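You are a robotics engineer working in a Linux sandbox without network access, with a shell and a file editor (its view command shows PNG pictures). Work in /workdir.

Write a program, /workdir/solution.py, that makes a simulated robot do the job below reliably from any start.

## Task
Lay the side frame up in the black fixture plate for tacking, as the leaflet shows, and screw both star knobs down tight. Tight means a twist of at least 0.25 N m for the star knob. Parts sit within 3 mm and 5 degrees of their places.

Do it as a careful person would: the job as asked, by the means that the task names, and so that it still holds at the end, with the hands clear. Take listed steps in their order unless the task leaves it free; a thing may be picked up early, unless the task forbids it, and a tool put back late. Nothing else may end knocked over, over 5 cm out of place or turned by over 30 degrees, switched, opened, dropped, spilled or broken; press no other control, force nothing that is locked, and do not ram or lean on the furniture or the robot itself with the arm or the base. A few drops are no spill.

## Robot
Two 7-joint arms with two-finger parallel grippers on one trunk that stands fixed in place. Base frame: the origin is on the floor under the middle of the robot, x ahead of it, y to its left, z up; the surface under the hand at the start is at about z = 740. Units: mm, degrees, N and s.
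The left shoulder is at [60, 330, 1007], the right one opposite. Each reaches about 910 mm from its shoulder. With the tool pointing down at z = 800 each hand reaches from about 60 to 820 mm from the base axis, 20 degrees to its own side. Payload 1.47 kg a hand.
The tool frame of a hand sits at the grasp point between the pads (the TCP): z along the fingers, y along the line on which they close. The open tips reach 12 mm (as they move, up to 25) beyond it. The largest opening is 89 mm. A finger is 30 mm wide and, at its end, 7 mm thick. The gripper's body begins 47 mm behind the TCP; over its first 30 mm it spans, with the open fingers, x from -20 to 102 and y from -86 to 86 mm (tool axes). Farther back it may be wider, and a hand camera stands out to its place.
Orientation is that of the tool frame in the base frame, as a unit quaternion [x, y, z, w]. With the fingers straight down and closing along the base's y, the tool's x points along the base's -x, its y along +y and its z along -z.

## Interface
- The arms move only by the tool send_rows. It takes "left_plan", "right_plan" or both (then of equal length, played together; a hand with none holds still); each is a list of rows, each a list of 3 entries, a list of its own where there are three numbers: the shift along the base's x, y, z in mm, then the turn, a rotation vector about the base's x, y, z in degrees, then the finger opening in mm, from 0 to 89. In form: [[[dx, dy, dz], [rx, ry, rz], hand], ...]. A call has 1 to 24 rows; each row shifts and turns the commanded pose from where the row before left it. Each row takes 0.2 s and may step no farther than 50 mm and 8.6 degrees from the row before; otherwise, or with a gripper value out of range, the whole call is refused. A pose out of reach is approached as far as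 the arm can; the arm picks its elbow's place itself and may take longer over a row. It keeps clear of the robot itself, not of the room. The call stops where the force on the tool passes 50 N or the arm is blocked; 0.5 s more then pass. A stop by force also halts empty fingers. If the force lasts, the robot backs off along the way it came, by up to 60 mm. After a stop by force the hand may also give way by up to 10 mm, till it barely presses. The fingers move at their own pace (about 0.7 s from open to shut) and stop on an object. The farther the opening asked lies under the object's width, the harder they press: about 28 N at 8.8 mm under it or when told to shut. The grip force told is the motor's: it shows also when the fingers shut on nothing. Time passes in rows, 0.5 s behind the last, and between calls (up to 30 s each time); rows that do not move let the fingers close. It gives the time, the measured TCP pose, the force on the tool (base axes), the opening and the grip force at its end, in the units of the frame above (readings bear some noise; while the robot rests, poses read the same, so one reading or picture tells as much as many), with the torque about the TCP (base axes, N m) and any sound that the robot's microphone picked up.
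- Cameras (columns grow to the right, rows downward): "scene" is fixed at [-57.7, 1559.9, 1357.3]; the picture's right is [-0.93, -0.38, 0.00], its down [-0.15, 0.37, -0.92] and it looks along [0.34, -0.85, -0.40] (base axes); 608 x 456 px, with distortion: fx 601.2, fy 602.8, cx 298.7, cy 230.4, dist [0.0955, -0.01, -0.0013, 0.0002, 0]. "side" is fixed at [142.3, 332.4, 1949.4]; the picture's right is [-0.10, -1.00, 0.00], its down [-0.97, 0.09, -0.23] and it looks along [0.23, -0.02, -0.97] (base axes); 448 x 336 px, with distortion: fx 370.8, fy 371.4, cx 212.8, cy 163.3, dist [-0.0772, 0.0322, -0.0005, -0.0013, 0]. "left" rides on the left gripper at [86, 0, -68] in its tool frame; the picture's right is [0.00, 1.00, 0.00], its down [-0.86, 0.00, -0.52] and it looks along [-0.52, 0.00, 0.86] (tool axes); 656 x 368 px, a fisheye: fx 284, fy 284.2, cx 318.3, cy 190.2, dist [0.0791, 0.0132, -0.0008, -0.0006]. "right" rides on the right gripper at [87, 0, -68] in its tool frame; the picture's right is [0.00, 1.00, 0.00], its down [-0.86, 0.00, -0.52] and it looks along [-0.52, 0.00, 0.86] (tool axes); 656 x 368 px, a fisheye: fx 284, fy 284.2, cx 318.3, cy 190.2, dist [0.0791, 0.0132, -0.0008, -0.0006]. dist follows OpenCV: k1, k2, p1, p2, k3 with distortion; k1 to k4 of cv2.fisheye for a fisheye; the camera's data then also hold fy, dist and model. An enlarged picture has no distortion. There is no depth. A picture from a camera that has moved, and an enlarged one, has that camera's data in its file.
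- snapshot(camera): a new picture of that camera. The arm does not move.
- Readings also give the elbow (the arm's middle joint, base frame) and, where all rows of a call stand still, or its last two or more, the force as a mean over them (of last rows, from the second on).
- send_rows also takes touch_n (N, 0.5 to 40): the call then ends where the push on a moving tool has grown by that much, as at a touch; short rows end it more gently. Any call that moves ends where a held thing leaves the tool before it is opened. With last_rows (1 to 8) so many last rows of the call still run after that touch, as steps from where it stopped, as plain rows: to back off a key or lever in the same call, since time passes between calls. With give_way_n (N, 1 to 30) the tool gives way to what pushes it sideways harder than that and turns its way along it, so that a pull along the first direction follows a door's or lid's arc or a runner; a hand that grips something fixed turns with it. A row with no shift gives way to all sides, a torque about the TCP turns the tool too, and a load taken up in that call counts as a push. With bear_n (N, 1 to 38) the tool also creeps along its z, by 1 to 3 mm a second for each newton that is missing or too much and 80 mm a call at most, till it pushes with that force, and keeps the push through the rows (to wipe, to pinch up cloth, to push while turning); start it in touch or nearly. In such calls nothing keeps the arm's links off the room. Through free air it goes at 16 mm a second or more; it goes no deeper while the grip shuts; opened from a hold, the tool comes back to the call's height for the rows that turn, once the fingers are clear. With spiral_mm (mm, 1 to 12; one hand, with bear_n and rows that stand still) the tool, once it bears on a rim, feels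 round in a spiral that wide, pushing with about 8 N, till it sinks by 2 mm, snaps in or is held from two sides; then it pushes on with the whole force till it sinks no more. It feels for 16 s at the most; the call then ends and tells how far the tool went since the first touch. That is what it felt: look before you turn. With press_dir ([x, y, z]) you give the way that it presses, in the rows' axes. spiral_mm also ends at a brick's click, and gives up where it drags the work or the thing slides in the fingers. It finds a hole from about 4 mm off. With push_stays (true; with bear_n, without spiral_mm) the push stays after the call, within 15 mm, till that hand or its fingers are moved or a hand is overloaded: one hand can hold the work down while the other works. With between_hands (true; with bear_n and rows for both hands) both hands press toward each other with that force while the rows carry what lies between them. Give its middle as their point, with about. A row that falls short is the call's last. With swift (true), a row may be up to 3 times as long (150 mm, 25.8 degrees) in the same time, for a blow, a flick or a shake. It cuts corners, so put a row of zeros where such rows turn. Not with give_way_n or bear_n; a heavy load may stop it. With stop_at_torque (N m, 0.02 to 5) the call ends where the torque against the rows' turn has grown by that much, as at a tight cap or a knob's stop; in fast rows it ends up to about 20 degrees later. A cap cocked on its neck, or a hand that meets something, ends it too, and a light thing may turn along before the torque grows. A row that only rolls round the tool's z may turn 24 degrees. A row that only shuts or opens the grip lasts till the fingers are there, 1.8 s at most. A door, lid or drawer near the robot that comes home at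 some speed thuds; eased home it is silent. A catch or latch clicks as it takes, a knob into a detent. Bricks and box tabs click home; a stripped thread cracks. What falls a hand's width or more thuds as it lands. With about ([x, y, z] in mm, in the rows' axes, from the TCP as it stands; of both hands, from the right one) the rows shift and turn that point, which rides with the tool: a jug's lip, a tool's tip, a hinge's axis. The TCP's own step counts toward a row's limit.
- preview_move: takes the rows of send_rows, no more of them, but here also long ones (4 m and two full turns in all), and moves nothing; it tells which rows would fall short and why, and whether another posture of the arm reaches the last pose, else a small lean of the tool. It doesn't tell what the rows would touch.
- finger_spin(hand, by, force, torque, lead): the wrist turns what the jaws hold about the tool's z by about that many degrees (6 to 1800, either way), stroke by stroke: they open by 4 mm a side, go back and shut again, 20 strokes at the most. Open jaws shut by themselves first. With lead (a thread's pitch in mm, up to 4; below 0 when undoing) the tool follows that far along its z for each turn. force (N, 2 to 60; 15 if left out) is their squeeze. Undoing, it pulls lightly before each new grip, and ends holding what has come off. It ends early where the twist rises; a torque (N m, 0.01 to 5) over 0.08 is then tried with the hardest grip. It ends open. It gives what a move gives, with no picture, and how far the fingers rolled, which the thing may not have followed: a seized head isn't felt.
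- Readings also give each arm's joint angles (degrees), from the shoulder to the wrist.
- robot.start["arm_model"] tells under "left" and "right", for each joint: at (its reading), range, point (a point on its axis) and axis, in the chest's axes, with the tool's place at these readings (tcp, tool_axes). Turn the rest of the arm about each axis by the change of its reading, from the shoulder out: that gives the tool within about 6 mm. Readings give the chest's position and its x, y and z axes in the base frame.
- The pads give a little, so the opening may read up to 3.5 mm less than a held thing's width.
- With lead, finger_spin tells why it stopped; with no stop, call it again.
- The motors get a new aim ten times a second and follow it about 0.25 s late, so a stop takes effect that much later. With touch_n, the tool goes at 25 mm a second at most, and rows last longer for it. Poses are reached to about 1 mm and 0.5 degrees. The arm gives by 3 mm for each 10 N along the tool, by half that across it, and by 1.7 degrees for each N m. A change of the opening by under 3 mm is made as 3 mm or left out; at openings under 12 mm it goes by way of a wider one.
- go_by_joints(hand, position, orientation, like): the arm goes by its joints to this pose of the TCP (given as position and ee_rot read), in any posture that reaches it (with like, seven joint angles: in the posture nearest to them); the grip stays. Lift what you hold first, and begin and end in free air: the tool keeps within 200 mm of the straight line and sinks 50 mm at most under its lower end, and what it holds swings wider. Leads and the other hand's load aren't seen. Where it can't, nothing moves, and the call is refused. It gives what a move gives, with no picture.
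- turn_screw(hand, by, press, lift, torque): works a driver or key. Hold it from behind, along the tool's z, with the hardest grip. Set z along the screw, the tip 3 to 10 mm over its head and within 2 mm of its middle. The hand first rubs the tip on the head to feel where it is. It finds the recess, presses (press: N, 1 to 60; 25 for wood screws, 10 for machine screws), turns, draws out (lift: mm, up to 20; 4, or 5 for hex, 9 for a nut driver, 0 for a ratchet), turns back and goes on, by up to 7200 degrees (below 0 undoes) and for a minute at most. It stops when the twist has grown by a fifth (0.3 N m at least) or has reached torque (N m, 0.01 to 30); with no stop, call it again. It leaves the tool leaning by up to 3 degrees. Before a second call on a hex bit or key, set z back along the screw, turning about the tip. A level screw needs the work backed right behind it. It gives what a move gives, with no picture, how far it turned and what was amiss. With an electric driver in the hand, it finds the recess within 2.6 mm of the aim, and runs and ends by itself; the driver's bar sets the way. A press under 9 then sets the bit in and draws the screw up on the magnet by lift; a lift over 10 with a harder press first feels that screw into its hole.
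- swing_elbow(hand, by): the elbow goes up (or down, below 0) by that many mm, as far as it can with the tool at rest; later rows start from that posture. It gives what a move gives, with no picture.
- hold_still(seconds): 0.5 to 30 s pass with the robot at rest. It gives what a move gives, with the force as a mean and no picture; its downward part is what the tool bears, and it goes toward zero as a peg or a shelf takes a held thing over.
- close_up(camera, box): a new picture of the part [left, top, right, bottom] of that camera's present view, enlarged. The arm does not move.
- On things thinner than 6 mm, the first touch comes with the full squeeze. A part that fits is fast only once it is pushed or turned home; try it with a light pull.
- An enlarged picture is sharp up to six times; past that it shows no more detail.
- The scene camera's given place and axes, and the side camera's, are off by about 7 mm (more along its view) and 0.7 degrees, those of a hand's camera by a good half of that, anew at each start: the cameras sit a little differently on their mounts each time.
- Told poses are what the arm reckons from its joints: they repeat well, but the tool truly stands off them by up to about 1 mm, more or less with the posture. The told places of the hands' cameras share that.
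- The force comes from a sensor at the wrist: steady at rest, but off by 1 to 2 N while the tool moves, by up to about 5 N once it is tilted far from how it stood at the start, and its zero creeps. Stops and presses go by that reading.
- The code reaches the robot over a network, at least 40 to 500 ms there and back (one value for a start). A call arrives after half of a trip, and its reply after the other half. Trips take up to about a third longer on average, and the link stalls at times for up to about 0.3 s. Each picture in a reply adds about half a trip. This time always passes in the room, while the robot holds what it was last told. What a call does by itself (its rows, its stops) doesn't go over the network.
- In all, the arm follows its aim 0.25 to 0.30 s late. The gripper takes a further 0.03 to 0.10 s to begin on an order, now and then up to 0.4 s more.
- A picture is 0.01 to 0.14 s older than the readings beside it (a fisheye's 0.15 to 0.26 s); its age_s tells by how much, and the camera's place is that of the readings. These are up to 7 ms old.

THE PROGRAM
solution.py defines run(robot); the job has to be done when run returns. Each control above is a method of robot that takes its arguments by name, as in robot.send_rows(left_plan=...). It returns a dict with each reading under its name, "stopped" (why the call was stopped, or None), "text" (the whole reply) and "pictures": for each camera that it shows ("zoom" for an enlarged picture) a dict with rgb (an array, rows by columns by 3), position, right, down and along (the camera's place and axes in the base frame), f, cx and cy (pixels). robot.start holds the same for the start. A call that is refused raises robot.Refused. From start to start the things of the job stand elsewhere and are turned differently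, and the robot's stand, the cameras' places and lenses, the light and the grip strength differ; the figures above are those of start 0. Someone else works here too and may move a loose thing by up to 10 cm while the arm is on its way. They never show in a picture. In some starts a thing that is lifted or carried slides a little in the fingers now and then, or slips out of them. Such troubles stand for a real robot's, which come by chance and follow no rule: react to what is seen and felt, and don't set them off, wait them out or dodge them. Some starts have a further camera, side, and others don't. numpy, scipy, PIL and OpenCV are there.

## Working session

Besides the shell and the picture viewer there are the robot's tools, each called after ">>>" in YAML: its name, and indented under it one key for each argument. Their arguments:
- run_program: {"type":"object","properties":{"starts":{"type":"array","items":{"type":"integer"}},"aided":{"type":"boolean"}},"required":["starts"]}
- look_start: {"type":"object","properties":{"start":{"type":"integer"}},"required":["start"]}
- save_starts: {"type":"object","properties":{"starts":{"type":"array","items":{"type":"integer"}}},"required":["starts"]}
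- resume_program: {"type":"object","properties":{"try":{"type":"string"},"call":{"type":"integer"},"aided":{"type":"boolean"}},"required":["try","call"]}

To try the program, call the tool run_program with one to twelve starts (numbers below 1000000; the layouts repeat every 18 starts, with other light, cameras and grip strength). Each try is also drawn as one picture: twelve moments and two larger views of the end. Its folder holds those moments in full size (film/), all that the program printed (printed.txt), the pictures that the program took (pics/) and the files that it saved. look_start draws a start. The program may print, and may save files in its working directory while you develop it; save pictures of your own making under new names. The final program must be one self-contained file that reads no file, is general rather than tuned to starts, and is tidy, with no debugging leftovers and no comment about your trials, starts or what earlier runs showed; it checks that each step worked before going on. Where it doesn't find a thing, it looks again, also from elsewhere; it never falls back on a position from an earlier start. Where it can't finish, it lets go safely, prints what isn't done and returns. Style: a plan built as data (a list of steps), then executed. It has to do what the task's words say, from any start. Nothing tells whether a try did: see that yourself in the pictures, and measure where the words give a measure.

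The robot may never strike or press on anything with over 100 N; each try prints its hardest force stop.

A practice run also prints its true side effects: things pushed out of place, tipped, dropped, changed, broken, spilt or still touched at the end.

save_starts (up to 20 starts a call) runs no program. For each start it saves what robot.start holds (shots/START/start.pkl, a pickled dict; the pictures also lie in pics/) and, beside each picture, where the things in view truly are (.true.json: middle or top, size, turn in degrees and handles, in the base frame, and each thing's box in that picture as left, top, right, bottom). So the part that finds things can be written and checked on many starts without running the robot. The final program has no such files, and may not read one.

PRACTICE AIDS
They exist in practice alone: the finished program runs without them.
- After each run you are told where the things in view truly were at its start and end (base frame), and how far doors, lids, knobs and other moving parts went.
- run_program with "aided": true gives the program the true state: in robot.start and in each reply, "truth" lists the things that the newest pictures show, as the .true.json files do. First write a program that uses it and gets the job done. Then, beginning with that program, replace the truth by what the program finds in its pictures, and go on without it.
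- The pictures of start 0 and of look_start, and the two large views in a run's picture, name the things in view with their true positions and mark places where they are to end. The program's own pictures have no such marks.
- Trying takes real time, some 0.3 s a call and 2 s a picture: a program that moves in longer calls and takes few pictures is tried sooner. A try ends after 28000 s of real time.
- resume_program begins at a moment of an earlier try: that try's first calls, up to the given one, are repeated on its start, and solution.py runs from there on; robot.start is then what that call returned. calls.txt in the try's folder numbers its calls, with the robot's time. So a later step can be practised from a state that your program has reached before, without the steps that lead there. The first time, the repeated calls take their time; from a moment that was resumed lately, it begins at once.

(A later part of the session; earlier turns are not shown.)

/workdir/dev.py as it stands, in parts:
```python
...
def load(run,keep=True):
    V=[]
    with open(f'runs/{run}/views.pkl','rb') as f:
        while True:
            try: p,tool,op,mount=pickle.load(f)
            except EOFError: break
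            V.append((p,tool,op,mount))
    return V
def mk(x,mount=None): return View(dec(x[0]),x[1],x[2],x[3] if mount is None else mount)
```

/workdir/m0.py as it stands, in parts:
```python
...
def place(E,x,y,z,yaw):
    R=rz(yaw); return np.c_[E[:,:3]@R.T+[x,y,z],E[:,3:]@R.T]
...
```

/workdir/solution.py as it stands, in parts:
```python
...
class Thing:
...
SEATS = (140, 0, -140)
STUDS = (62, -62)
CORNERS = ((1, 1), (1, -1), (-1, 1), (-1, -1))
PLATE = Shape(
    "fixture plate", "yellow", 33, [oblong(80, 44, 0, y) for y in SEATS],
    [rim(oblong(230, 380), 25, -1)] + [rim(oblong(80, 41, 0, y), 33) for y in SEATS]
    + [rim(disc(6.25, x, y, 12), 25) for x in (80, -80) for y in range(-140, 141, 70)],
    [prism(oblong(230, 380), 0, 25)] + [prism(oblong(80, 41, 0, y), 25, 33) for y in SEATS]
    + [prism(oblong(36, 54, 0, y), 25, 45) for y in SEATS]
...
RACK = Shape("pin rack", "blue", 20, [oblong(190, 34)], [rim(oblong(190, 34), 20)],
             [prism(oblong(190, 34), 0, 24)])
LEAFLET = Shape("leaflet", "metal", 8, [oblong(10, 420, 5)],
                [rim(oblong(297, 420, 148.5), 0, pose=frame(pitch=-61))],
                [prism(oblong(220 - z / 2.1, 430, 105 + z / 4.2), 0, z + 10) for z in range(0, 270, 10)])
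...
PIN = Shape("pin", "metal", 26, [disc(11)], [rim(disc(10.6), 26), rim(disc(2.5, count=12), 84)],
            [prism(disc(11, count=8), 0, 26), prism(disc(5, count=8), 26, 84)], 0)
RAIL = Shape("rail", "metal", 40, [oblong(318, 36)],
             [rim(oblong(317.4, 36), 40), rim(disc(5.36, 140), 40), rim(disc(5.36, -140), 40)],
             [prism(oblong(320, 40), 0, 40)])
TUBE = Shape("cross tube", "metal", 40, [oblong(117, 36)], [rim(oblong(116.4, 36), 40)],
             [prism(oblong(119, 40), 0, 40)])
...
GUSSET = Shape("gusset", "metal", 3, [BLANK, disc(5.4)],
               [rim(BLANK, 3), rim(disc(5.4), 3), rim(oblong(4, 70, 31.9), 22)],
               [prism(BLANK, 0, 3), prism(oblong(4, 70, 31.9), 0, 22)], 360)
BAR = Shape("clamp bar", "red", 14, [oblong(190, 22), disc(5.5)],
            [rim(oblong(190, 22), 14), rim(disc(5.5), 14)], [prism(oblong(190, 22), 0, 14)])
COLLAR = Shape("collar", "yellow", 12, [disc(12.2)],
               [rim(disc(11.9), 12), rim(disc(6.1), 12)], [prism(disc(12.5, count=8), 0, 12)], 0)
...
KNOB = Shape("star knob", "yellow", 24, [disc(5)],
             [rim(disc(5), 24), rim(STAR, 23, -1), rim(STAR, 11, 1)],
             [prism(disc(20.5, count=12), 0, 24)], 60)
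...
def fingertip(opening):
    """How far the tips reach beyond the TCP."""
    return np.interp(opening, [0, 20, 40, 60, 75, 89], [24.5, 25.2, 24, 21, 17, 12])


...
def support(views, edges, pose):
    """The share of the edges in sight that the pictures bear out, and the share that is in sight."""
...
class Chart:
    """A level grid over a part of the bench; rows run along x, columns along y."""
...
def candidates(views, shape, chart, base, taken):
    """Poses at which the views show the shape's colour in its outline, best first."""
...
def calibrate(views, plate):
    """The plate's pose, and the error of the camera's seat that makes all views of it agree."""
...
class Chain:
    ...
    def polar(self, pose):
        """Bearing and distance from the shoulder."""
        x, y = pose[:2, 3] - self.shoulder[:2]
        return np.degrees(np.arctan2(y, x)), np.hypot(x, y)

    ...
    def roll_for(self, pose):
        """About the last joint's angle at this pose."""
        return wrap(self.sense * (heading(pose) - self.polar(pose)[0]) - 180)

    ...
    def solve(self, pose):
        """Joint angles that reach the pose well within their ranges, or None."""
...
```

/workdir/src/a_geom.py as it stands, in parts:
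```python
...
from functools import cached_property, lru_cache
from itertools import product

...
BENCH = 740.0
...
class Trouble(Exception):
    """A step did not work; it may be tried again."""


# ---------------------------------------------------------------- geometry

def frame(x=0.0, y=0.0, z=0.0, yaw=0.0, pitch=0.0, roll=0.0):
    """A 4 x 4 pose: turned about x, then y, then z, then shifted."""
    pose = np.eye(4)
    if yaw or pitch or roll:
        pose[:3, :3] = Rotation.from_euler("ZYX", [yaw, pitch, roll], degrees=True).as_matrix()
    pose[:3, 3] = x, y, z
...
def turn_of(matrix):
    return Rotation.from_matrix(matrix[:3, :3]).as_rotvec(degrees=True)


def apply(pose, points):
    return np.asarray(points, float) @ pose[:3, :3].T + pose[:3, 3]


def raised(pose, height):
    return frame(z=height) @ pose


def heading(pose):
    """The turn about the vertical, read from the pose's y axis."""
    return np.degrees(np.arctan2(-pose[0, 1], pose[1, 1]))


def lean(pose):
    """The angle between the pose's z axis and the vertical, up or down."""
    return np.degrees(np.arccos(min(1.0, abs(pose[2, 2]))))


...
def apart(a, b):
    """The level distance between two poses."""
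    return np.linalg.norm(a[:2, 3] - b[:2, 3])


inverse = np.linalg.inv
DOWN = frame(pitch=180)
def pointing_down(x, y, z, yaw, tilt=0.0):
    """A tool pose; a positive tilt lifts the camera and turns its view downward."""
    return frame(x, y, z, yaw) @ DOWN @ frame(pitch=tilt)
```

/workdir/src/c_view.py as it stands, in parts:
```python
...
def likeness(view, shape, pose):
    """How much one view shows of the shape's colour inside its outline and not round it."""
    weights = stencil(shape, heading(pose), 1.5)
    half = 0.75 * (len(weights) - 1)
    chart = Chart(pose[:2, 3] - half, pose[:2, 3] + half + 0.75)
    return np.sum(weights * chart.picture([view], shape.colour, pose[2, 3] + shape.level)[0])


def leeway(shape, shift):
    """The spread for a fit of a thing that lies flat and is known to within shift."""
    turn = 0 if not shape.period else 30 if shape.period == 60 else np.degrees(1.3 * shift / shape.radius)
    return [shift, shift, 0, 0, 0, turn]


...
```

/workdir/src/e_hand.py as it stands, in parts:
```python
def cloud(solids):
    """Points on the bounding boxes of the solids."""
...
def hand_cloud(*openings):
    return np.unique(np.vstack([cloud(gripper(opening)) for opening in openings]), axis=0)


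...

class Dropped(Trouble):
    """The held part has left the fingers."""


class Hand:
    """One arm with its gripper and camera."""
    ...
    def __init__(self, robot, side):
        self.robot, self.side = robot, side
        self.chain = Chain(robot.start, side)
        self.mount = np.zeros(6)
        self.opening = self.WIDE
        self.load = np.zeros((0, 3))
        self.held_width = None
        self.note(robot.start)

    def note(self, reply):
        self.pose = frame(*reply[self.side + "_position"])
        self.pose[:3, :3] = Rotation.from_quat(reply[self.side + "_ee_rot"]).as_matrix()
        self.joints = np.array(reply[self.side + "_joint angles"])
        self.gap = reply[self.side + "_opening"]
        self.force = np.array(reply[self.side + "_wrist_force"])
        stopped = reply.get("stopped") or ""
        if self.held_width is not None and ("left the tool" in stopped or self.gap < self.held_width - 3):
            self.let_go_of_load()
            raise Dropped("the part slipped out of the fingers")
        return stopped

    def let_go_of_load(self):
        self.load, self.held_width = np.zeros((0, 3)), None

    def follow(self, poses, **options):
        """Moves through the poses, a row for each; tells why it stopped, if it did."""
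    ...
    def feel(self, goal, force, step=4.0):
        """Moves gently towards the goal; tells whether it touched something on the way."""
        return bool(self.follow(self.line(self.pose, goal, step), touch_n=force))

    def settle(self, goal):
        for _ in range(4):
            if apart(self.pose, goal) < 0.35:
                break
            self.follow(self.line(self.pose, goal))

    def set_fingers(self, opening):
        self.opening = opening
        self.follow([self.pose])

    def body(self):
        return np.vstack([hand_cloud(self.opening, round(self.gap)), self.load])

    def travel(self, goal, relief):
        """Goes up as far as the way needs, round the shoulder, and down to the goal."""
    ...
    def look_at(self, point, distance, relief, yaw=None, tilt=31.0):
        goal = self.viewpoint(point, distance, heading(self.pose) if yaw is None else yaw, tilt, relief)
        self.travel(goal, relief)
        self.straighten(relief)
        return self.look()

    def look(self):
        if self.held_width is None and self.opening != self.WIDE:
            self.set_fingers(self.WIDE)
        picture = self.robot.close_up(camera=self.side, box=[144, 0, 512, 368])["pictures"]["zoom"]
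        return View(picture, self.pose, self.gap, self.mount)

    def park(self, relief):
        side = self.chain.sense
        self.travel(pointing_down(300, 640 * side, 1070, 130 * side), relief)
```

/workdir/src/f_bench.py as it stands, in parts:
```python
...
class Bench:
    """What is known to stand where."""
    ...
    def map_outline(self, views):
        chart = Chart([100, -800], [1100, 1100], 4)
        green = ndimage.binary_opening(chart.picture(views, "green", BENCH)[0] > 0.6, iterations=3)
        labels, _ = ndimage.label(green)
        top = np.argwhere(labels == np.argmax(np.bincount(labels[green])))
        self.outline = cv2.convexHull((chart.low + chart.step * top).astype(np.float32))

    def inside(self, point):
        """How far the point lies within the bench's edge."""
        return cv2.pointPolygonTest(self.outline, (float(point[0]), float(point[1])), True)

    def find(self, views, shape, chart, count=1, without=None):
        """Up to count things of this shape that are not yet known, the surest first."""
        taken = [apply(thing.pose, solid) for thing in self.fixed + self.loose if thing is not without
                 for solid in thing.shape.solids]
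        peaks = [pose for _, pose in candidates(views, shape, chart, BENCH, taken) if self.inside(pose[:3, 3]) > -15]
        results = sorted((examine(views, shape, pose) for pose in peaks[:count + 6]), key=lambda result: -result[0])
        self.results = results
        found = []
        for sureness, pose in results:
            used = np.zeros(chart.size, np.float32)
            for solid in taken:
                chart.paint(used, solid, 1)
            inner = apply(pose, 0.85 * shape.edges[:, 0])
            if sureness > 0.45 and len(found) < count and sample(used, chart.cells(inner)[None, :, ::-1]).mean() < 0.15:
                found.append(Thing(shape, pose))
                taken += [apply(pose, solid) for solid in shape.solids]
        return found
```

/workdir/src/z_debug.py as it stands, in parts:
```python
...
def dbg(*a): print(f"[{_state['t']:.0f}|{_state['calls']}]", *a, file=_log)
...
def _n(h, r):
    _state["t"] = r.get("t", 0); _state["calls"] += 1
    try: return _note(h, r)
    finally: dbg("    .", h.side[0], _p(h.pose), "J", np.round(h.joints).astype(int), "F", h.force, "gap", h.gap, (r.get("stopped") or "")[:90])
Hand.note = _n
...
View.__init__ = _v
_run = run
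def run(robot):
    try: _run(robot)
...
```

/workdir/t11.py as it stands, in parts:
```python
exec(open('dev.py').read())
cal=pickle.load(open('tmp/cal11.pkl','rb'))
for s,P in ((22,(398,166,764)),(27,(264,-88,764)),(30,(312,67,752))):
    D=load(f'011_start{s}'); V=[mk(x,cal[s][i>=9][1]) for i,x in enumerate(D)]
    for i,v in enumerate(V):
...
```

```bash
cd /workdir; cat > src/g_plan.py <<'E'

# ---------------------------------------------------------------- the plan

@dataclass(eq=False)
class Part:
    """How a kind of part is handled."""
    shape: Shape
    width: float    # between the pads
    entry: float    # how far above its place it first meets the pin, stud or hole
    bite: float     # how far behind the fingertips the middle of the grip lies
    spots: list     # (cost, x, y, height of the fingertips, yaw of the tool) in its own frame
    tilts: tuple

    def grips(self):
        """The tool's poses in the part's frame, each with a cost."""
        for (cost, x, y, low, yaw), tilt in product(self.spots, self.tilts):
            z = low + self.bite * np.cos(np.radians(tilt)) + 15 * abs(np.sin(np.radians(tilt)))
            back = frame(z=self.bite - fingertip(self.width))
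            yield cost + abs(tilt) / 3 + 3 * (tilt < 0), pointing_down(x, y, z, yaw, tilt) @ back


def lengthwise(low, offsets):
    """Spots along a long part; a positive offset leaves its middle on the camera's side."""
    return [(cost, way * offset, 0, low, 90 - 90 * way) for cost, offset in offsets for way in (1, -1)]


ROUND = range(0, 360, 15)
PINS = Part(PIN, 10, 18, 12, [(cost, 0, 0, low, yaw) for cost, low in ((0, 38), (3, 47)) for yaw in ROUND],
            (0, 15, -15, 27, 38))
RAILS = Part(RAIL, 40, 58, 10, lengthwise(18, [(0, 0), (8, 15), (8, -15)]), (0, 12, -12, 24))
TUBES = Part(TUBE, 40, 40, 10, lengthwise(20, [(0, 0), (1, -22), (2, 22), (6, -36)]), (0, 12, -12, 24))
GUSSETS = Part(GUSSET, 4, 18, 5, [(abs(y) / 5, 31.9, y, 5.5, yaw) for y in (0, 15, -15) for yaw in (90, -90)],
               (0, 10, -10, 20, -20))
BARS = Part(BAR, 22, 36, 3, lengthwise(2.5, [(0, 0), (6, 18), (14, 35), (30, 55)]), (0, 10, -10, 20))
COLLARS = Part(COLLAR, 25, 22, 0, [(0, 0, 0, 2.5, yaw) for yaw in ROUND], (0, 10, -10, 19, -19))
KNOBS = Part(KNOB, 38.3, 0, 6, [(0, 0, 0, 8, yaw) for yaw in range(0, 360, 60)], (0, 10, -10, 20, -20))


@dataclass(eq=False)
class Step:
    """A part goes to its place in the plate's frame; a knob is then screwed down by travel."""
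    part: Part
    place: np.ndarray
    travel: float = 0.0

    def __str__(self):
        return f"{self.part.shape.name} at ({self.place[0, 3]:.0f}, {self.place[1, 3]:.0f}) on the plate"


PLAN = ([Step(PINS, frame(80 * x, 140 * y, 7)) for x, y in CORNERS]
        + [Step(RAILS, frame(x, 0, 33, 90)) for x in (80, -80)]
        + [Step(TUBES, frame(0, y, 33)) for y in SEATS]
        + [Step(GUSSETS, frame(80 * x, 140 * y, 73, np.degrees(np.arctan2(-y, -x)))) for x, y in CORNERS]
        + [Step(BARS, frame(0, y, 73)) for y in STUDS]
        + [Step(COLLARS, frame(0, y, 87)) for y in STUDS]
        + [Step(KNOBS, frame(0, y, 109), travel=10) for y in STUDS])
# Large parts come first, so that their ends and corners are not taken for small ones.
STOCK = {part: sum(step.part is part for step in PLAN) for part in (RAILS, TUBES, GUSSETS, BARS, COLLARS, KNOBS, PINS)}

CARRY = BENCH + 130
CROWDING = {-1: np.inf, 0: 30, 1.5: 12, 3: 5, 6: 1.5, 9: 0, 21: 0}


@dataclass
class Move:
    """One way to take a thing and bring it to a seat."""
    cost: float
    hand: Hand
    thing: Thing
    grip: np.ndarray
    opening: float
    seat: np.ndarray
    release: float


def finger_room(part, tool, relief):
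    """The cost of opening and shutting the fingers at this pose, and the opening to use."""
    return min((extra + CROWDING[relief.room(apply(tool, hand_cloud(part.width, part.width + play)))],
                part.width + play) for extra, play in ((0, 11), (4, 6)))


def alike(shape, pose):
    """All the poses in which the thing would look the same."""
    return [pose @ frame(yaw=yaw) for yaw in np.arange(0, 360, shape.period or 15)]


def best_move(hand, part, thing, seats, relief, to_screw=False):
    """The cheapest way for this hand to bring the thing to one of the seats, or None."""
    chain, picks, best = hand.chain, [], None

    def spans(pose, grip, rise=0):
        return chain.spans(pose @ grip) and chain.spans(raised(pose, max(rise, CARRY - pose[2, 3])) @ grip)

    for cost, grip in part.grips():
        tool = thing.pose @ grip
        if spans(thing.pose, grip) and not (to_screw and lean(grip) > 1):
            crowding, opening = finger_room(part, tool, relief)
            picks.append((cost + crowding + abs(chain.roll_for(tool)) / 100, grip, opening))
    for cost, grip, opening in sorted(picks, key=lambda pick: pick[0]):
        if cost >= (best.cost if best else np.inf):
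            break
        if chain.solve(thing.pose @ grip) is None:
            continue
        roll = chain.roll_for(thing.pose @ grip)
        for seat in seats:
            turn = chain.roll_for(seat @ grip)
            total = cost + (abs(turn - 130 * chain.sense) / 10 if to_screw else abs(turn - roll) / 150)
            if total < (best.cost if best else np.inf) and spans(seat, grip, part.entry + 25):
                crowding, release = finger_room(part, seat @ grip, relief)
                if total + crowding < (best.cost if best else np.inf) and chain.solve(seat @ grip) is not None:
                    best = Move(total + crowding, hand, thing, grip, opening, seat, release)
    return best

E
cat > src/h_job.py <<'E'

# ---------------------------------------------------------------- the job

# Where the cameras look, in the plate's frame: x, y, yaw from the arm's bearing, tilt.
CALIBRATION = {"left": [(60, 130, 310, 0), (-60, 130, 220, 10), (0, 0, 180, 31), (-60, -130, 140, 10), (60, -130, 50, 0)],
               "right": [(50, -140, 310, 0), (-60, 0, 200, 25), (-60, -140, 140, 10), (0, -60, 50, 0)]}
SURVEY = [(-170, 150), (-120, 480), (140, 430)]
SECOND_SURVEY = [(120, 100), (-200, 0), (-200, 320), (0, 300), (-150, 620), (100, 620), (280, 330)]


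class Job:
    def __init__(self, robot):
        self.left, self.right = self.hands = [Hand(robot, "left"), Hand(robot, "right")]
        self.bench = Bench(self.hands)
        self.plates = {}
        self.working = self.right
        self.done = []

    def use(self, hand):
        """Only one hand at a time is over the middle of the bench."""
        if self.working is not hand:
            self.working.park(self.bench.relief())
            self.working = hand
        return hand

    def look_down(self, hand, point, distance, twist=180, tilt=31):
        yaw = hand.chain.polar(frame(*point))[0] + twist
        return self.use(hand).look_at(point, distance, self.bench.relief(), yaw, tilt)

    # ---- finding things

    def find_plate(self):
        for x, y in ((500, 230), (550, 50), (500, 430), (400, 150)):
            views = [self.look_down(self.left, [x, y, BENCH], 460, 270)]
            peaks = candidates(views, PLATE, Chart([x - 300, y - 350], [x + 300, y + 350], 3), BENCH, [])
            poses = [fit(views, PLATE.edges, pose, [14, 14, 0, 0, 0, 3]) for _, pose in peaks[:5]]
            best = max(poses, key=lambda pose: support(views, PLATE.edges, pose)[0], default=None)
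            if best is not None and likeness(views[0], PLATE, best) > 0.55:
                return best, views
        raise Trouble("the fixture plate was not found")

    def find_leaflet(self, views, plate):
        chart = Chart(plate[:2, 3] + [115, -550], plate[:2, 3] + [400, 550], 3)
        poses = [fit(views, LEAFLET.edges, pose, [10, 25, 0, 0, 0, 3])
                 for _, pose in candidates(views, LEAFLET, chart, BENCH, [])[:4]]
        return max(poses, key=lambda pose: support(views, LEAFLET.edges, pose)[0], default=None)

    def survey(self):
        """Finds the plate, calibrates both hand cameras on it and lists all that stands on the bench."""
        pose, first = self.find_plate()
        plate, leaflet, seen = Thing(PLATE, pose), Thing(LEAFLET, frame(170) @ pose), []
        self.bench.fixed += [plate, leaflet]
        for hand, views in ((self.left, first), (self.right, [])):
            views += [self.look_down(hand, apply(plate.pose, [x, y, 25]), 250, twist, tilt)
                      for x, y, twist, tilt in CALIBRATION[hand.side]]
            self.plates[hand], hand.mount = calibrate(views, plate.pose)
            if support(views, PLATE.edges, self.plates[hand])[0] < 0.5:
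                raise Trouble(f"the {hand.side} camera's pictures of the plate do not agree")
            plate.pose = self.plates[self.left]
            seen += views + [self.look_down(hand, apply(plate.pose, [x, y * hand.chain.sense, 0]), 450)
                             for x, y in SURVEY]
        self.bench.map_outline(seen)
        pose = self.find_leaflet(seen, plate.pose)
        if pose is not None:
            leaflet.pose = pose
        self.bench.fixed += self.bench.find(seen, RACK)
        self.take_stock(seen)
        self.search(views=seen)

    def missing(self, part):
        placed = sum(step.part is part for step in self.done)
        return STOCK[part] - placed - len(self.loose(part))

    def loose(self, part):
        return [thing for thing in self.bench.loose if thing.shape is part.shape]

    def take_stock(self, views):
        for part in STOCK:
            if self.missing(part):
                self.bench.loose += self.bench.find(views, part.shape, self.missing(part))

    def search(self, near=None, views=()):
        """Looks for the missing parts: round a point, if there is one, and then all over the bench."""
        views, plate = list(views), self.plates[self.left]
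        stops = [] if near is None else [(self.working, [near[0] + x, near[1] + y, BENCH], 330)
                                         for x, y in ((0, 0), (-70, 70), (50, -90))]
        stops += [(hand, apply(plate, [x, y * hand.chain.sense, 0]), 400)
                  for hand in sorted(self.hands, key=lambda hand: hand is not self.working)
                  for x, y in SECOND_SURVEY + SURVEY]
        for hand, point, distance in stops:
            if not any(self.missing(part) for part in STOCK):
                return
            with suppress(Trouble):
                views.append(self.look_down(hand, point, distance))
                self.bench.strike_off(views[-1])
                self.take_stock(views)

    # ---- choosing what to do

    def direct_move(self, step, things):
        moves = []
        for thing in things:
            relief = self.bench.relief(without=thing)
            for hand in self.hands:
                seats = alike(step.part.shape, self.plates[hand] @ step.place)
                move = best_move(hand, step.part, thing, seats, relief, step.travel > 0)
                if move:
                    move.cost += 8 * (hand is self.right)
                    moves.append(move)
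        return min(moves, key=lambda move: move.cost, default=None)

    def free_seats(self, part, thing, relief):
        """Free places on the bench that the left hand reaches with ease, the nearest first."""
        points = cloud(part.shape.solids) + [0, 0, 16]
        spots = [frame(x, y, BENCH) for x, y in product(range(200, 760, 20), range(-350, 950, 20))]
        spots = [spot for spot in spots if 290 < self.left.chain.polar(spot)[1] < 660 and apart(spot, thing.pose) > 30]
        seats = (spot @ frame(yaw=yaw) for spot in sorted(spots, key=lambda spot: apart(spot, thing.pose))
                 for yaw in range(0, 360, 30))
        return list(islice((seat for seat in seats if relief.lift(apply(seat, points)) < 0 and all(
            self.bench.inside(corner) > 30 for corner in apply(seat, part.shape.solids[0]))), 240))

    def ferry_move(self, part, things):
        moves = []
        for thing in things:
            relief = self.bench.relief(without=thing)
            seats = self.free_seats(part, thing, relief)
            moves += [best_move(hand, part, thing, seats, relief) for hand in self.hands]
        return min(filter(None, moves), key=lambda move: move.cost, default=None)

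    def choose(self, step, things):
        """The move to make, and whether it ends at the step's place."""
        direct = self.direct_move(step, things)
        if direct is None or direct.cost > 25:
            ferry = self.ferry_move(step.part, things)
            if ferry and (direct is None or ferry.cost + 15 < direct.cost):
                return ferry, False
        if direct is None:
            raise Trouble(f"no {step.part.shape.name} can be taken")
        return direct, True

    # ---- handling

    def inspect(self, move):
        """Looks at the thing from above before reaching for it."""
        thing, shape = move.thing, move.thing.shape
        view = self.use(move.hand).look_at(apply(thing.pose, [0, 0, shape.level]), 200 + 0.55 * shape.radius,
                                           self.bench.relief(), heading(thing.pose @ move.grip))
        self.bench.strike_off(view)
        self.refit(view, thing, 5)
        self.search(thing.pose[:3, 3], [view])

    def refit(self, view, thing, shift):
        pose = fit([view], thing.shape.edges, thing.pose, leeway(thing.shape, shift))
        if thing not in self.bench.loose or support([view], thing.shape.edges, pose)[0] < 0.45:
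            self.bench.forget(thing)
            raise Lost(f"the {thing.shape.name} is no longer where it was", thing.pose)
        thing.pose = pose

    def pick(self, part, move):
        hand, thing, relief = self.use(move.hand), move.thing, self.bench.relief()
        rise = max(55, relief.lift(apply(thing.pose @ move.grip, hand_cloud(Hand.WIDE, move.opening))))
        hand.travel(raised(thing.pose @ move.grip, rise), relief)
        self.refit(hand.look(), thing, 3)
        goal = thing.pose @ move.grip
        hand.move(raised(goal, rise))
        hand.set_fingers(move.opening)
        hand.feel(goal, 8)
        if hand.pose[2, 3] > goal[2, 3] + 3:
            raise Trouble(f"the fingers met something on their way to the {part.shape.name}")
        hand.settle(goal)
        hand.grasp(part, goal, move.grip)
        self.bench.forget(thing)

    def put(self, part, move, entry):
        """Brings the held part over its seat, feels it home and lets go."""
        hand, seat = move.hand, move.seat
        hand.travel(hand.holding_at(raised(seat, entry + 22)), self.bench.relief())
        for attempt in range(4):
            hand.measure_load()
            over = hand.holding_at(raised(seat, entry + 4))
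            hand.move(over)
            hand.settle(over)
            if self.lower(hand, seat, feel_round=entry > 0):
                break
            hand.move(raised(hand.pose, entry + 12 - hand.height_over(seat)), 10)
        else:
            raise Trouble(f"the {part.shape.name} did not go home")

    @staticmethod
    def lower(hand, seat, feel_round):
        """Lowers the held part till it bears; tells whether it is then down on its seat."""
        for last in (False, True):
            touched = hand.feel(raised(hand.pose, -hand.height_over(seat) - 4), 6, 2)
            if hand.height_over(seat) > 1.5 or not touched:
                hand.measure_load()
            if hand.height_over(seat) < 2:
                return True
            if last or not feel_round:
                return False
            hand.follow([hand.pose] * 4, bear_n=10, spiral_mm=4, press_dir=[0, 0, -1])

    def screw_down(self, hand, travel):
        """Turns the held knob clockwise, stroke by stroke, till it is tight."""
        top, turned, shut = hand.pose, 0.0, hand.opening
        hand.held_width = None
        while turned < 360 * travel / PITCH + 1100:
            start, room = hand.pose, 160 + hand.chain.sense * hand.joints[6]
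            sweep = 60 * (room // 60)
            sink = np.clip(PITCH * (turned + sweep) / 360, 0, travel) - (top[2, 3] - start[2, 3])
            tight = hand.twist(-sweep, -np.clip(sink, 0, 2), 20 if turned < 1850 else 10, stop_at_torque=0.4)
            turned += (heading(start) - heading(hand.pose) + 20) % 360 - 20
            if tight and hand.twist(-min(24, room - sweep + 12), 0, 2, stop_at_torque=0.3):
                return turned
            hand.set_fingers(KNOBS.width + 14)
            hand.twist(60 * ((160 - hand.chain.sense * hand.joints[6]) // 60), 0, 22)
            hand.settle(frame(*top[:2, 3], hand.pose[2, 3], heading(hand.pose)) @ DOWN)
            hand.set_fingers(shut)
        raise Trouble("the star knob does not tighten")

    def check(self, hand, step, seat):
        """Looks whether the part sits in its place."""
        shape = step.part.shape
        for turn, tilt in ((0, 20), (90, 5), (-90, 5)):
            view = hand.look_at(apply(seat, [0, 0, shape.level]), 190 + 0.55 * shape.radius, self.bench.relief(),
                                heading(hand.pose) + turn, tilt)
            pose = fit([view], shape.edges, seat, leeway(shape, 4))
            turned = abs(heading(inverse(seat) @ pose)) if shape.period > 60 else 0
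            if support([view], shape.edges, pose)[0] > 0.4 and apart(pose, seat) < 2.7 and turned < 4:
                return
        raise Lost(f"the {shape.name} is not in its place", seat)

    def attempt(self, step):
        """One go at a step; tells whether it is done, or the part was only brought nearer."""
        part = step.part
        if not self.loose(part):
            self.search()
        move, _ = self.choose(step, self.loose(part))
        self.inspect(move)
        move, final = self.choose(step, [move.thing])
        self.pick(part, move)
        self.put(part, move, part.entry if final else 0)
        seat = move.seat
        if final and step.travel:
            self.screw_down(move.hand, step.travel)
            seat = raised(seat, -step.travel)
        move.hand.release(max(move.release, part.width + 14 * bool(step.travel)))
        thing = Thing(part.shape, seat)
        (self.bench.fixed if final else self.bench.loose).append(thing)
        move.hand.rise(self.bench.relief())
        if final:
            try:
                self.check(move.hand, step, seat)
            except Lost:
                self.bench.fixed.remove(thing)
                raise
        return final

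    def recover(self, trouble):
        """Frees the working hand, and finds what went missing."""
        hand = self.working
        if hand.held is not None:
            part = hand.part
            hand.rise(self.bench.relief())
            relief, thing = self.bench.relief(), Thing(part.shape, hand.pose @ hand.held)
            grip = inverse(hand.held)
            seats = [seat for seat in self.free_seats(part, thing, relief) if hand.chain.solve(seat @ grip) is not None
                     and finger_room(part, seat @ grip, relief)[0] < 2]
            self.put(part, Move(0, hand, thing, grip, 0, seats[0], 0), 0)
            hand.release(part.width + 11)
            self.bench.loose.append(Thing(part.shape, seats[0]))
        elif hand.opening < hand.gap - 3:
            hand.release(hand.gap + 12)
        hand.rise(self.bench.relief())
        self.search(trouble.where[:3, 3] if isinstance(trouble, Lost) else None)

    def carry_out(self, step):
        trouble = None
        for _ in range(8):
            try:
                if trouble:
                    self.recover(trouble)
                trouble = None
                if self.attempt(step):
                    self.done.append(step)
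                    return
            except Trouble as error:
                print(f"{step}: {error}")
                trouble = error
        raise Trouble("too many tries failed")

    def stand_clear(self):
        with suppress(Trouble):
            self.recover(None) if self.working.held is not None else self.working.rise(self.bench.relief())
            self.working.park(self.bench.relief())


PITCH = 1.5


def run(robot):
    job = Job(robot)
    try:
        job.survey()
        for step in PLAN:
            job.carry_out(step)
    except Trouble as trouble:
        print(f"Stopped: {trouble}")
    job.stand_clear()
    for step in PLAN:
        if step not in job.done:
            print(f"Not done: {step}")
E
python3 - <<'E'
s=open('src/a_geom.py').read()
s=s.replace("from itertools import product","from itertools import islice, product")
s=s.replace('''    """A step did not work; it may be tried again."""
''','''    """A step did not work; it may be tried again."""


class Lost(Trouble):
    """A part is not where it was thought to be, but probably near that pose."""

    def __init__(self, message, where):
        super().__init__(message)
        self.where = where
''')
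open('src/a_geom.py','w').write(s)
s=open('src/e_hand.py').read()
s=s.replace('''class Dropped(Trouble):
    """The held part has left the fingers."""


''','')
s=s.replace('''        self.load = np.zeros((0, 3))
        self.held_width = None
''','''        self.part = self.held = self.held_width = None
''')
s=s.replace('''            self.let_go_of_load()
            raise Dropped("the part slipped out of the fingers")
        return stopped

    def let_go_of_load(self):
        self.load, self.held_width = np.zeros((0, 3)), None
''','''            self.lose_load()
        return stopped

    def lose_load(self):
        name, self.part, self.held, self.held_width = self.part.shape.name, None, None, None
        raise Lost(f"the {name} slipped out of the fingers", self.pose)
''')
s=s.replace('''        return np.vstack([hand_cloud(self.opening, round(self.gap)), self.load])
''','''        """Points on the hand and on what it holds, in the tool's frame."""
        points = hand_cloud(round(self.gap))
        return points if self.held is None else np.vstack([points, apply(self.held, cloud(self.part.shape.solids))])

    def rise(self, relief):
        """Goes straight up till it is clear of everything."""
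        lift = relief.lift(apply(self.pose, self.body()))
        if lift > 0:
            self.move(raised(self.pose, lift + 1), 15)

    def twist(self, angle, shift, step, **options):
        """Turns about the upright through the TCP; tells whether it was stopped."""
        start = self.pose
        shares = np.linspace(0, 1, int(np.ceil(abs(angle) / step)) + 1)[1:]
        return bool(self.follow([frame(*start[:2, 3], start[2, 3] + t * shift, t * angle) @ frame(*-start[:3, 3]) @ start
                                 for t in shares], **options))
''')
s=s.replace('''        if self.held_width is None and self.opening != self.WIDE:''','''        if self.held is None and self.opening != self.WIDE:''')
s=s.replace('''    def park(self''','''    def grasp(self, part, goal, grip):
        """Shuts the fingers on the part; they centre it between them."""
        self.set_fingers(max(0, part.width - 12))
        if not part.width - 4.5 < self.gap < part.width + 3:
            raise Lost(f"the fingers did not shut on the {part.shape.name}", goal)
        x, _, z = apply(inverse(self.pose), goal[:3, 3])
        self.part, self.held, self.held_width = part, frame(x, 0, z) @ inverse(grip), self.gap

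    def release(self, opening):
        self.part = self.held = self.held_width = None
        self.set_fingers(opening)

    def measure_load(self):
        """Sees how the part now sits in the fingers; it may have slid or swung between the pads."""
        view, edges = self.look(), self.part.shape.edges
        pose = fit([view], edges, self.pose @ self.held, [2, 0.7, 9, 0.5, 7, 0.5], self.pose)
        if support([view], edges, pose)[0] > 0.35:
            self.held = inverse(self.pose) @ pose

    def holding_at(self, pose):
        """The tool's pose that brings the held part to this pose."""
        return pose @ inverse(self.held)

    def height_over(self, seat):
        return (self.pose @ self.held)[2, 3] - seat[2, 3]

    def park(self''')
open('src/e_hand.py','w').write(s)
s=open('src/f_bench.py').read()
s=s.replace('''    def find(self, views, shape, chart, count=1, without=None):
        """Up to count things of this shape that are not yet known, the surest first."""
        taken = [apply(thing.pose, solid) for thing in self.fixed + self.loose if thing is not without
                 for solid in thing.shape.solids]
''','''    def forget(self, thing):
        self.loose = [other for other in self.loose if other is not thing]

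    def strike_off(self, view):
        """Forgets the loose things that ought to be in plain view, but are not there."""
        for thing in self.loose:
            edges, ray = thing.shape.edges, view.pose[:3, 3] - thing.pose[:3, 3]
            if ray[2] > 0.8 * np.linalg.norm(ray) and support([view], edges, thing.pose)[1] > 0.55:
                if support([view], edges, fit([view], edges, thing.pose, leeway(thing.shape, 5)))[0] < 0.4:
                    self.forget(thing)

    def find(self, views, shape, count=1):
        """Up to count things of this shape that are not yet known, the surest first."""
        chart = Chart(self.outline.min(axis=0)[0] - 60, self.outline.max(axis=0)[0] + 60, 2)
        taken = [apply(thing.pose, solid) for thing in self.fixed + self.loose for solid in thing.shape.solids]
''')
s=s.replace("sureness > 0.45","sureness > 0.55")
open('src/f_bench.py','w').write(s)
s=open('src/z_debug.py').read()
s=s.replace("_run = run\n",'''def _wrap(cls, name, before=None, after=None):
    f = getattr(cls, name)
    def g(*a, **k):
        x = before(*a, **k) if before else None
        r = f(*a, **k)
        if after: after(x, r, *a, **k)
        return r
    setattr(cls, name, staticmethod(g) if isinstance(cls.__dict__[name], staticmethod) else g)
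def _six(m): return np.r_[m[:3, 3], turn_of(m)]
_fits = open("fits.pkl", "wb")
_fit = fit
def fit(views, edges, pose, spread, about=None):
    r = _fit(views, edges, pose, spread, about)
    who = _tb.extract_stack(limit=3)[-2].name
    if who in ("refit", "measure_load", "check"):
        a = pose if about is None else about
        name = [k for k, v in globals().items() if isinstance(v, Shape) and v.edges is edges][0]
        dbg("FIT", who, name, "view", views[0].number, "d", _six(inverse(a) @ r @ inverse(pose) @ a), "sup", np.array(support(views, edges, r)))
        _pk.dump((who, name, views[0].number, pose, r, spread, about), _fits); _fits.flush()
    return r
_wrap(Job, "attempt", lambda j, s: dbg("STEP", s))
_wrap(Job, "recover", lambda j, t: dbg("RECOVER", t))
_wrap(Job, "choose", None, lambda x, r, j, s, t: dbg("CHOOSE", r[0].hand.side, "direct" if r[1] else "FERRY", round(r[0].cost, 1), "pick", _p(r[0].thing.pose @ r[0].grip), r[0].opening, "put", _p(r[0].seat @ r[0].grip), r[0].release))
_wrap(Job, "lower", None, lambda x, r, h, seat, feel_round: dbg("LOWER", h.part.shape.name, r, "off", _six(inverse(seat) @ h.pose @ h.held), "F", h.force))
_wrap(Job, "screw_down", None, lambda x, r, *a: dbg("SCREW", r))
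_wrap(Job, "survey", None, lambda x, r, j: dbg("SURVEY", [_p(p) for p in j.plates.values()], [h.mount for h in j.hands], {p.shape.name: j.missing(p) for p in STOCK if j.missing(p)}))
_wrap(Bench, "find", None, lambda x, r, b, v, s, *a: dbg("FIND", s.name, [tuple(np.round(_p(t.pose)[[0, 1, 3]]).tolist()) for t in r], [round(float(q[0]), 2) for q in b.results[:6]]))
_wrap(Bench, "strike_off", lambda b, v: list(b.loose), lambda x, r, b, v: [dbg("STRUCK", t.shape.name, _p(t.pose)) for t in x if t not in b.loose])
_run = run
''')
s=s.replace('''"gap", h.gap,''','''"M", r[h.side + "_moment"][2], "gap", h.gap,''')
open('src/z_debug.py','w').write(s)
E
cat > build.sh <<'E'
#!/bin/bash
# build.sh [final] : concatenates src/ into solution.py
cd /workdir
if [ "$1" = final ]; then cat src/[a-y]_*.py > solution.py; else cat src/[a-z]_*.py > solution.py; fi
mkdir -p tmp/b && cd tmp/b && python3 -c "import runpy; runpy.run_path('/workdir/solution.py')" && wc -l /workdir/solution.py
E
chmod +x build.sh; ./build.sh
cat > t12.py <<'E'
exec(open('dev.py').read())
cal=pickle.load(open('tmp/cal11.pkl','rb'))
class R: pass
def _p(p): return np.round(np.r_[p[:3, 3], heading(p), lean(p)]).astype(int)
for s in map(int,sys.argv[1:]):
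    D=load(f'011_start{s}'); V=[mk(x,cal[s][i>=9][1]) for i,x in enumerate(D)]
    r=R(); r.start=pickle.load(open(f'shots/{s%18}/start.pkl','rb')); J=Job(r); B=J.bench
    plate=cal[s][0][0]; J.plates={J.left:plate,J.right:plate}; B.fixed.append(Thing(PLATE,plate)); B.map_outline(V)
    B.fixed.append(Thing(LEAFLET,J.find_leaflet(V,plate))); B.fixed+=B.find(V,RACK); J.take_stock(V)
    print('==',s,len(B.loose)); o=[]
    for step in PLAN:
        for k in range(3):
            t0=time.time()
            try: m,fin=J.choose(step,J.loose(step.part))
            except Trouble as e: print('  !!',e); break
            o.append(f"{step.part.shape.name[-3:]}:{m.hand.side[0]}{'' if fin else 'F'}{m.cost:.0f}/t{lean(m.grip):.0f}"+(f"({time.time()-t0:.0f}s)" if time.time()-t0>3 else ''))
            B.forget(m.thing); (B.fixed if fin else B.loose).append(Thing(m.thing.shape,raised(m.seat,-step.travel*fin)))
            if fin: break
    print(' ',*o)
E
python3 t12.py 22 27 28 29 30 31
```

```text
1305 /workdir/solution.py
== 22 19
  !! no clamp bar can be taken
  pin:l0/t0 pin:l5/t15 pin:l9/t27 pin:r8/t0 ail:l1/t0 ail:l1/t0 ube:l1/t0 ube:l7/t12 ube:l1/t0 set:l5/t0 set:l5/t0 set:l6/t0 set:l6/t0 bar:l18/t10 lar:l7/t0 lar:l33/t0 nob:l1/t0 nob:lF37/t10 nob:l1/t0
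== 27 19
  pin:l0/t0 pin:l5/t15 pin:l9/t27 pin:r8/t0 ail:l1/t0 ail:l1/t0 ube:l1/t0 ube:l8/t0 ube:r9/t0 set:l4/t0 set:l6/t0 set:l6/t0 set:l7/t0 bar:l6/t0 bar:l9/t10 lar:l2/t0 lar:l9/t19 nob:l1/t0 nob:l2/t0
== 28 19
  pin:l0/t0 pin:l0/t0 pin:l0/t0 pin:l5/t15 ail:l1/t0 ail:l1/t0 ube:l1/t0 ube:l7/t12 ube:l1/t0 set:l6/t0 set:l7/t0 set:l8/t0 set:l8/t0 bar:l6/t0 bar:l11/t0 lar:l2/t0 lar:l2/t0 nob:l0/t0 nob:lF5/t10 nob:l2/t0
== 29 19
  pin:l0/t0 pin:l0/t0 pin:l0/t0 pin:l5/t15 ail:l1/t0 ail:l1/t0 ube:l3/t0 ube:l6/t12 ube:l1/t0 set:l5/t0 set:l6/t0 set:l6/t0 set:l6/t10 bar:l6/t0 bar:r13/t0 lar:l2/t0 lar:r10/t0 nob:l1/t0 nob:l5/t0
== 30 19
  !! no collar can be taken
  pin:l0/t0 pin:l5/t15 pin:l13/t38 pin:r13/t15 ail:l1/t0 ail:l1/t0 ube:l1/t0 ube:l7/t0 ube:l1/t0 set:l6/t0 set:l6/t0 set:l6/t0 set:l6/t0 bar:l6/t0 bar:r13/t0 lar:l2/t0 nob:l0/t0 nob:l1/t0
== 31 19
  pin:l0/t0 pin:l0/t0 pin:l5/t15 pin:l13/t38 ail:l1/t0 ail:l1/t0 ube:l1/t0 ube:l7/t0 ube:l1/t0 set:l6/t0 set:l6/t0 set:l7/t0 set:l9/t0 bar:l6/t0 bar:l11/t0 lar:l2/t0 lar:l2/t0 nob:l1/t0 nob:l0/t0
```

```bash
cd /workdir; python3 - <<'E'
s=open('src/g_plan.py').read()
i=s.index('@dataclass(eq=False)\nclass Part'); j=s.index('@dataclass(eq=False)\nclass Step')
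s=s[:i]+'''@dataclass(eq=False)
class Part:
    """How a kind of part is handled."""
    shape: Shape
    width: float           # between the pads
    entry: float           # how far above its place it first meets the pin, stud or hole
    spots: list            # (cost, x, y, height of the fingertips, yaw of the tool) in its own frame
    tilts: tuple
    slews: tuple = (0,)    # turns that the shutting fingers may give it

    def grips(self):
        """The tool's poses in the part's frame, each with a cost."""
        for (cost, x, y, low, yaw), tilt in product(self.spots, self.tilts):
            z = low + 15 * (np.cos(np.radians(tilt)) + abs(np.sin(np.radians(tilt))))
            back = frame(z=15 - fingertip(self.width))
            yield cost + abs(tilt) / 3 + 3 * (tilt < 0), pointing_down(x, y, z, yaw, tilt) @ back


def along(low, *offsets):
    """Spots along a part's x axis; a positive offset leaves its middle on the camera's side."""
    return [(cost, offset, 0, low, 0) for cost, offset in ((0, 0), *offsets)]


PINS = Part(PIN, 10, 18, [(0, 0, 0, 38, 0), (3, 0, 0, 47, 0)], (0, 15, -15, 27, 38))
RAILS = Part(RAIL, 40, 58, along(18, (8, 15), (8, -15)), (0, 12, -12, 24))
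TUBES = Part(TUBE, 40, 40, along(20, (1, -22), (2, 22), (6, -36)), (0, 12, -12, 24))
GUSSETS = Part(GUSSET, 4, 18, [(abs(y) / 5, 31.9, y, 5.5, yaw) for y in (0, 15, -15) for yaw in (90, -90)],
               (0, 10, -10, 20, -20))
BARS = Part(BAR, 22, 36, along(2.5, (8, 18), (18, 35), (35, 55)), (0, 10, -10, 20, 30, 40))
COLLARS = Part(COLLAR, 25, 22, along(2.5, (4, 7), (4, -7), (12, 10), (12, -10)), (0, 10, -10, 19, -19))
KNOBS = Part(KNOB, 38.3, 0, along(8, (4, 6), (4, -6)), (0, 10, -10, 20, -20), (0, 12, -12, 22, -22))


'''+s[j:]
s=s.replace('''    grip: np.ndarray
    opening''','''    reach: np.ndarray    # the tool's pose in the thing's frame, as it lies
    grip: np.ndarray     # the same, once it is held
    opening''')
i=s.index('    for cost, grip in part.grips():')
s=s[:i]+'''    for (cost, grip), turn, slew in product(part.grips(), alike(part.shape, np.eye(4)), part.slews):
        reach = turn @ frame(yaw=slew) @ grip
        if spans(thing.pose, reach) and not (to_screw and lean(grip) + apart(grip, np.eye(4)) > 1):
            tool = thing.pose @ reach
            crowding, opening = finger_room(part, tool, relief)
            picks.append((cost + crowding + abs(slew) / 3 + abs(chain.roll_for(tool)) / 100, reach, grip, opening))
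    for cost, reach, grip, opening in sorted(picks, key=lambda pick: pick[0]):
        if cost >= (best.cost if best else np.inf):
            break
        if chain.solve(thing.pose @ reach) is None:
            continue
        roll = chain.roll_for(thing.pose @ reach)
        for seat in seats:
            turn = chain.roll_for(seat @ grip)
            total = cost + (abs(turn - 130 * chain.sense) / 10 if to_screw else abs(turn - roll) / 150)
            if total < (best.cost if best else np.inf) and spans(seat, grip, part.entry + 25):
                crowding, release = finger_room(part, seat @ grip, relief)
                if total + crowding < (best.cost if best else np.inf) and chain.solve(seat @ grip) is not None:
                    best = Move(total + crowding, hand, thing, reach, grip, opening, seat, release)
    return best

'''
open('src/g_plan.py','w').write(s)
s=open('src/h_job.py').read()
s=s.replace("thing.pose @ move.grip","thing.pose @ move.reach").replace("Move(0, hand, thing, grip, 0,","Move(0, hand, thing, grip, grip, 0,")
open('src/h_job.py','w').write(s)
s=open('src/z_debug.py').read()
s=s.replace("r[0].thing.pose @ r[0].grip","r[0].thing.pose @ r[0].reach")
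open('src/z_debug.py','w').write(s)
E
./build.sh; python3 t12.py 22 27 30
```

```text
1305 /workdir/solution.py
== 22 19
  pin:l0/t0 pin:l5/t15 pin:l9/t27 pin:r8/t0 ail:l1/t0 ail:l1/t0 ube:l1/t0 ube:l7/t12 ube:l1/t0 set:l5/t10 set:l5/t0 set:l6/t0 set:l6/t0 bar:l18/t10 bar:lF22/t40 bar:l5/t0 lar:l7/t0 lar:l9/t0 nob:l1/t0 nob:l9/t0
== 27 19
  pin:l0/t0 pin:l5/t15 pin:l9/t27 pin:r8/t0 ail:l1/t0 ail:l1/t0 ube:l1/t0 ube:l8/t0 ube:r9/t0 set:l5/t0 set:l6/t0 set:l2/t0 set:l7/t0 bar:l6/t0 bar:l9/t10 lar:l2/t0 lar:l9/t19 nob:l1/t0 nob:l2/t0
== 30 19
  pin:l0/t0 pin:l5/t15 pin:l13/t38 pin:r13/t15 ail:l1/t0 ail:l1/t0 ube:l1/t0 ube:l7/t0 ube:l1/t0 set:l6/t0 set:l6/t0 set:l6/t0 set:l6/t0 bar:l6/t0 bar:r13/t0 lar:l2/t0 lar:l12/t0 nob:l0/t0 nob:l1/t0
```

>>> run_program:
  starts: [18]

```text
start 18: the program ran to its end; ended at 1033 s after 562 calls; force stops 0; side effects: none; picture: runs/012_start18/film.png
truly, at the start (base frame, mm): locating pin middle [652.0, -133.0, 782.0], turned 151.0 degrees; corner gusset middle [283.0, 575.0, 751.0], turned 131.0 degrees; locating pin middle [377.0, -133.0, 782.0], turned -85.0 degrees; corner gusset middle [406.0, 537.0, 751.0], turned -94.0 degrees; locating pin middle [643.0, 16.0, 782.0], turned 176.0 degrees; corner gusset middle [566.0, 553.0, 751.0], turned -90.0 degrees; locating pin middle [361.0, -89.0, 782.0], turned 118.0 degrees; corner gusset middle [299.0, 274.0, 751.0], turned 116.0 degrees; short cross tube middle [279.0, 55.0, 760.0], turned -24.0 degrees; short cross tube middle [317.0, -34.0, 760.0], turned 5.0 degrees; short cross tube middle [255.0, -172.0, 760.0], turned -69.0 degrees; drilled rail middle [390.0, 816.0, 760.0], turned 172.0 degrees; clamp bar middle [419.0, -4.0, 747.0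], turned -95.0 degrees; thrust collar middle [457.0, 650.0, 746.0], turned 3.0 degrees; drilled rail middle [413.0, 728.0, 760.0], turned -1.0 degrees; clamp bar middle [473.0, -55.0, 747.0], turned -93.0 degrees
truly, at the end (base frame, mm): locating pin middle [375.0, 160.0, 789.0], turned 165.0 degrees; corner gusset middle [283.0, 575.0, 751.0], turned 131.0 degrees; locating pin middle [535.0, 160.0, 789.0], turned -45.0 degrees; corner gusset middle [387.0, 571.0, 751.0], turned 135.0 degrees; locating pin middle [535.0, 440.0, 789.0], turned -103.0 degrees; corner gusset middle [566.0, 553.0, 751.0], turned -90.0 degrees; locating pin middle [375.0, 440.0, 789.0], turned -165.0 degrees; corner gusset middle [299.0, 274.0, 751.0], turned 116.0 degrees; short cross tube middle [454.0, 300.0, 793.0], turned 0.0 degrees; short cross tube middle [455.0, 159.0, 793.0], turned 0.0 degrees; short cross tube middle [453.0, 440.0, 793.0], turned 0.0 degrees; drilled rail middle [374.0, 299.0, 793.0], turned 90.0 degrees; clamp bar middle [419.0, -4.0, 747.0], turned -95.0 degrees; thrust collar middle [457.0, 650.0, 746.0], turned 3.0 degrees; drilled rail middle [535.0, 299.0, 793.0], turned -90.0 degrees; clamp bar middle [473.0, -55.0, 747.0], turned -93.0 degrees
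gusset at (80, 140) on the plate: the gusset did not go home
gusset at (80, 140) on the plate: the gusset did not go home
gusset at (80, 140) on the plate: the gusset did not go home
gusset at (80, 140) on the plate: the gusset did not go home
gusset at (80, 140) on the plate: the gusset did not go home
gusset at (80, 140) on the plate: the gusset did not go home
gusset at (80, 140) on the plate: the gusset did not go home
gusset at (80, 140) on the plate: the gusset did not go home
Stopped: too many tries failed
Not done: gusset at (80, 140) on the plate
Not done: gusset at (80, -140) on the plate
Not done: gusset at (-80, 140) on the plate
Not done: gusset at (-80, -140) on the plate
Not done: clamp bar at (0, 62) on the plate
Not done: clamp bar at (0, -62) on the plate
Not done: collar at (0, 62) on the plate
Not done: collar at (0, -62) on the plate
Not done: star knob at (0, 62) on the plate
Not done: star knob at (0, -62) on the plate
```

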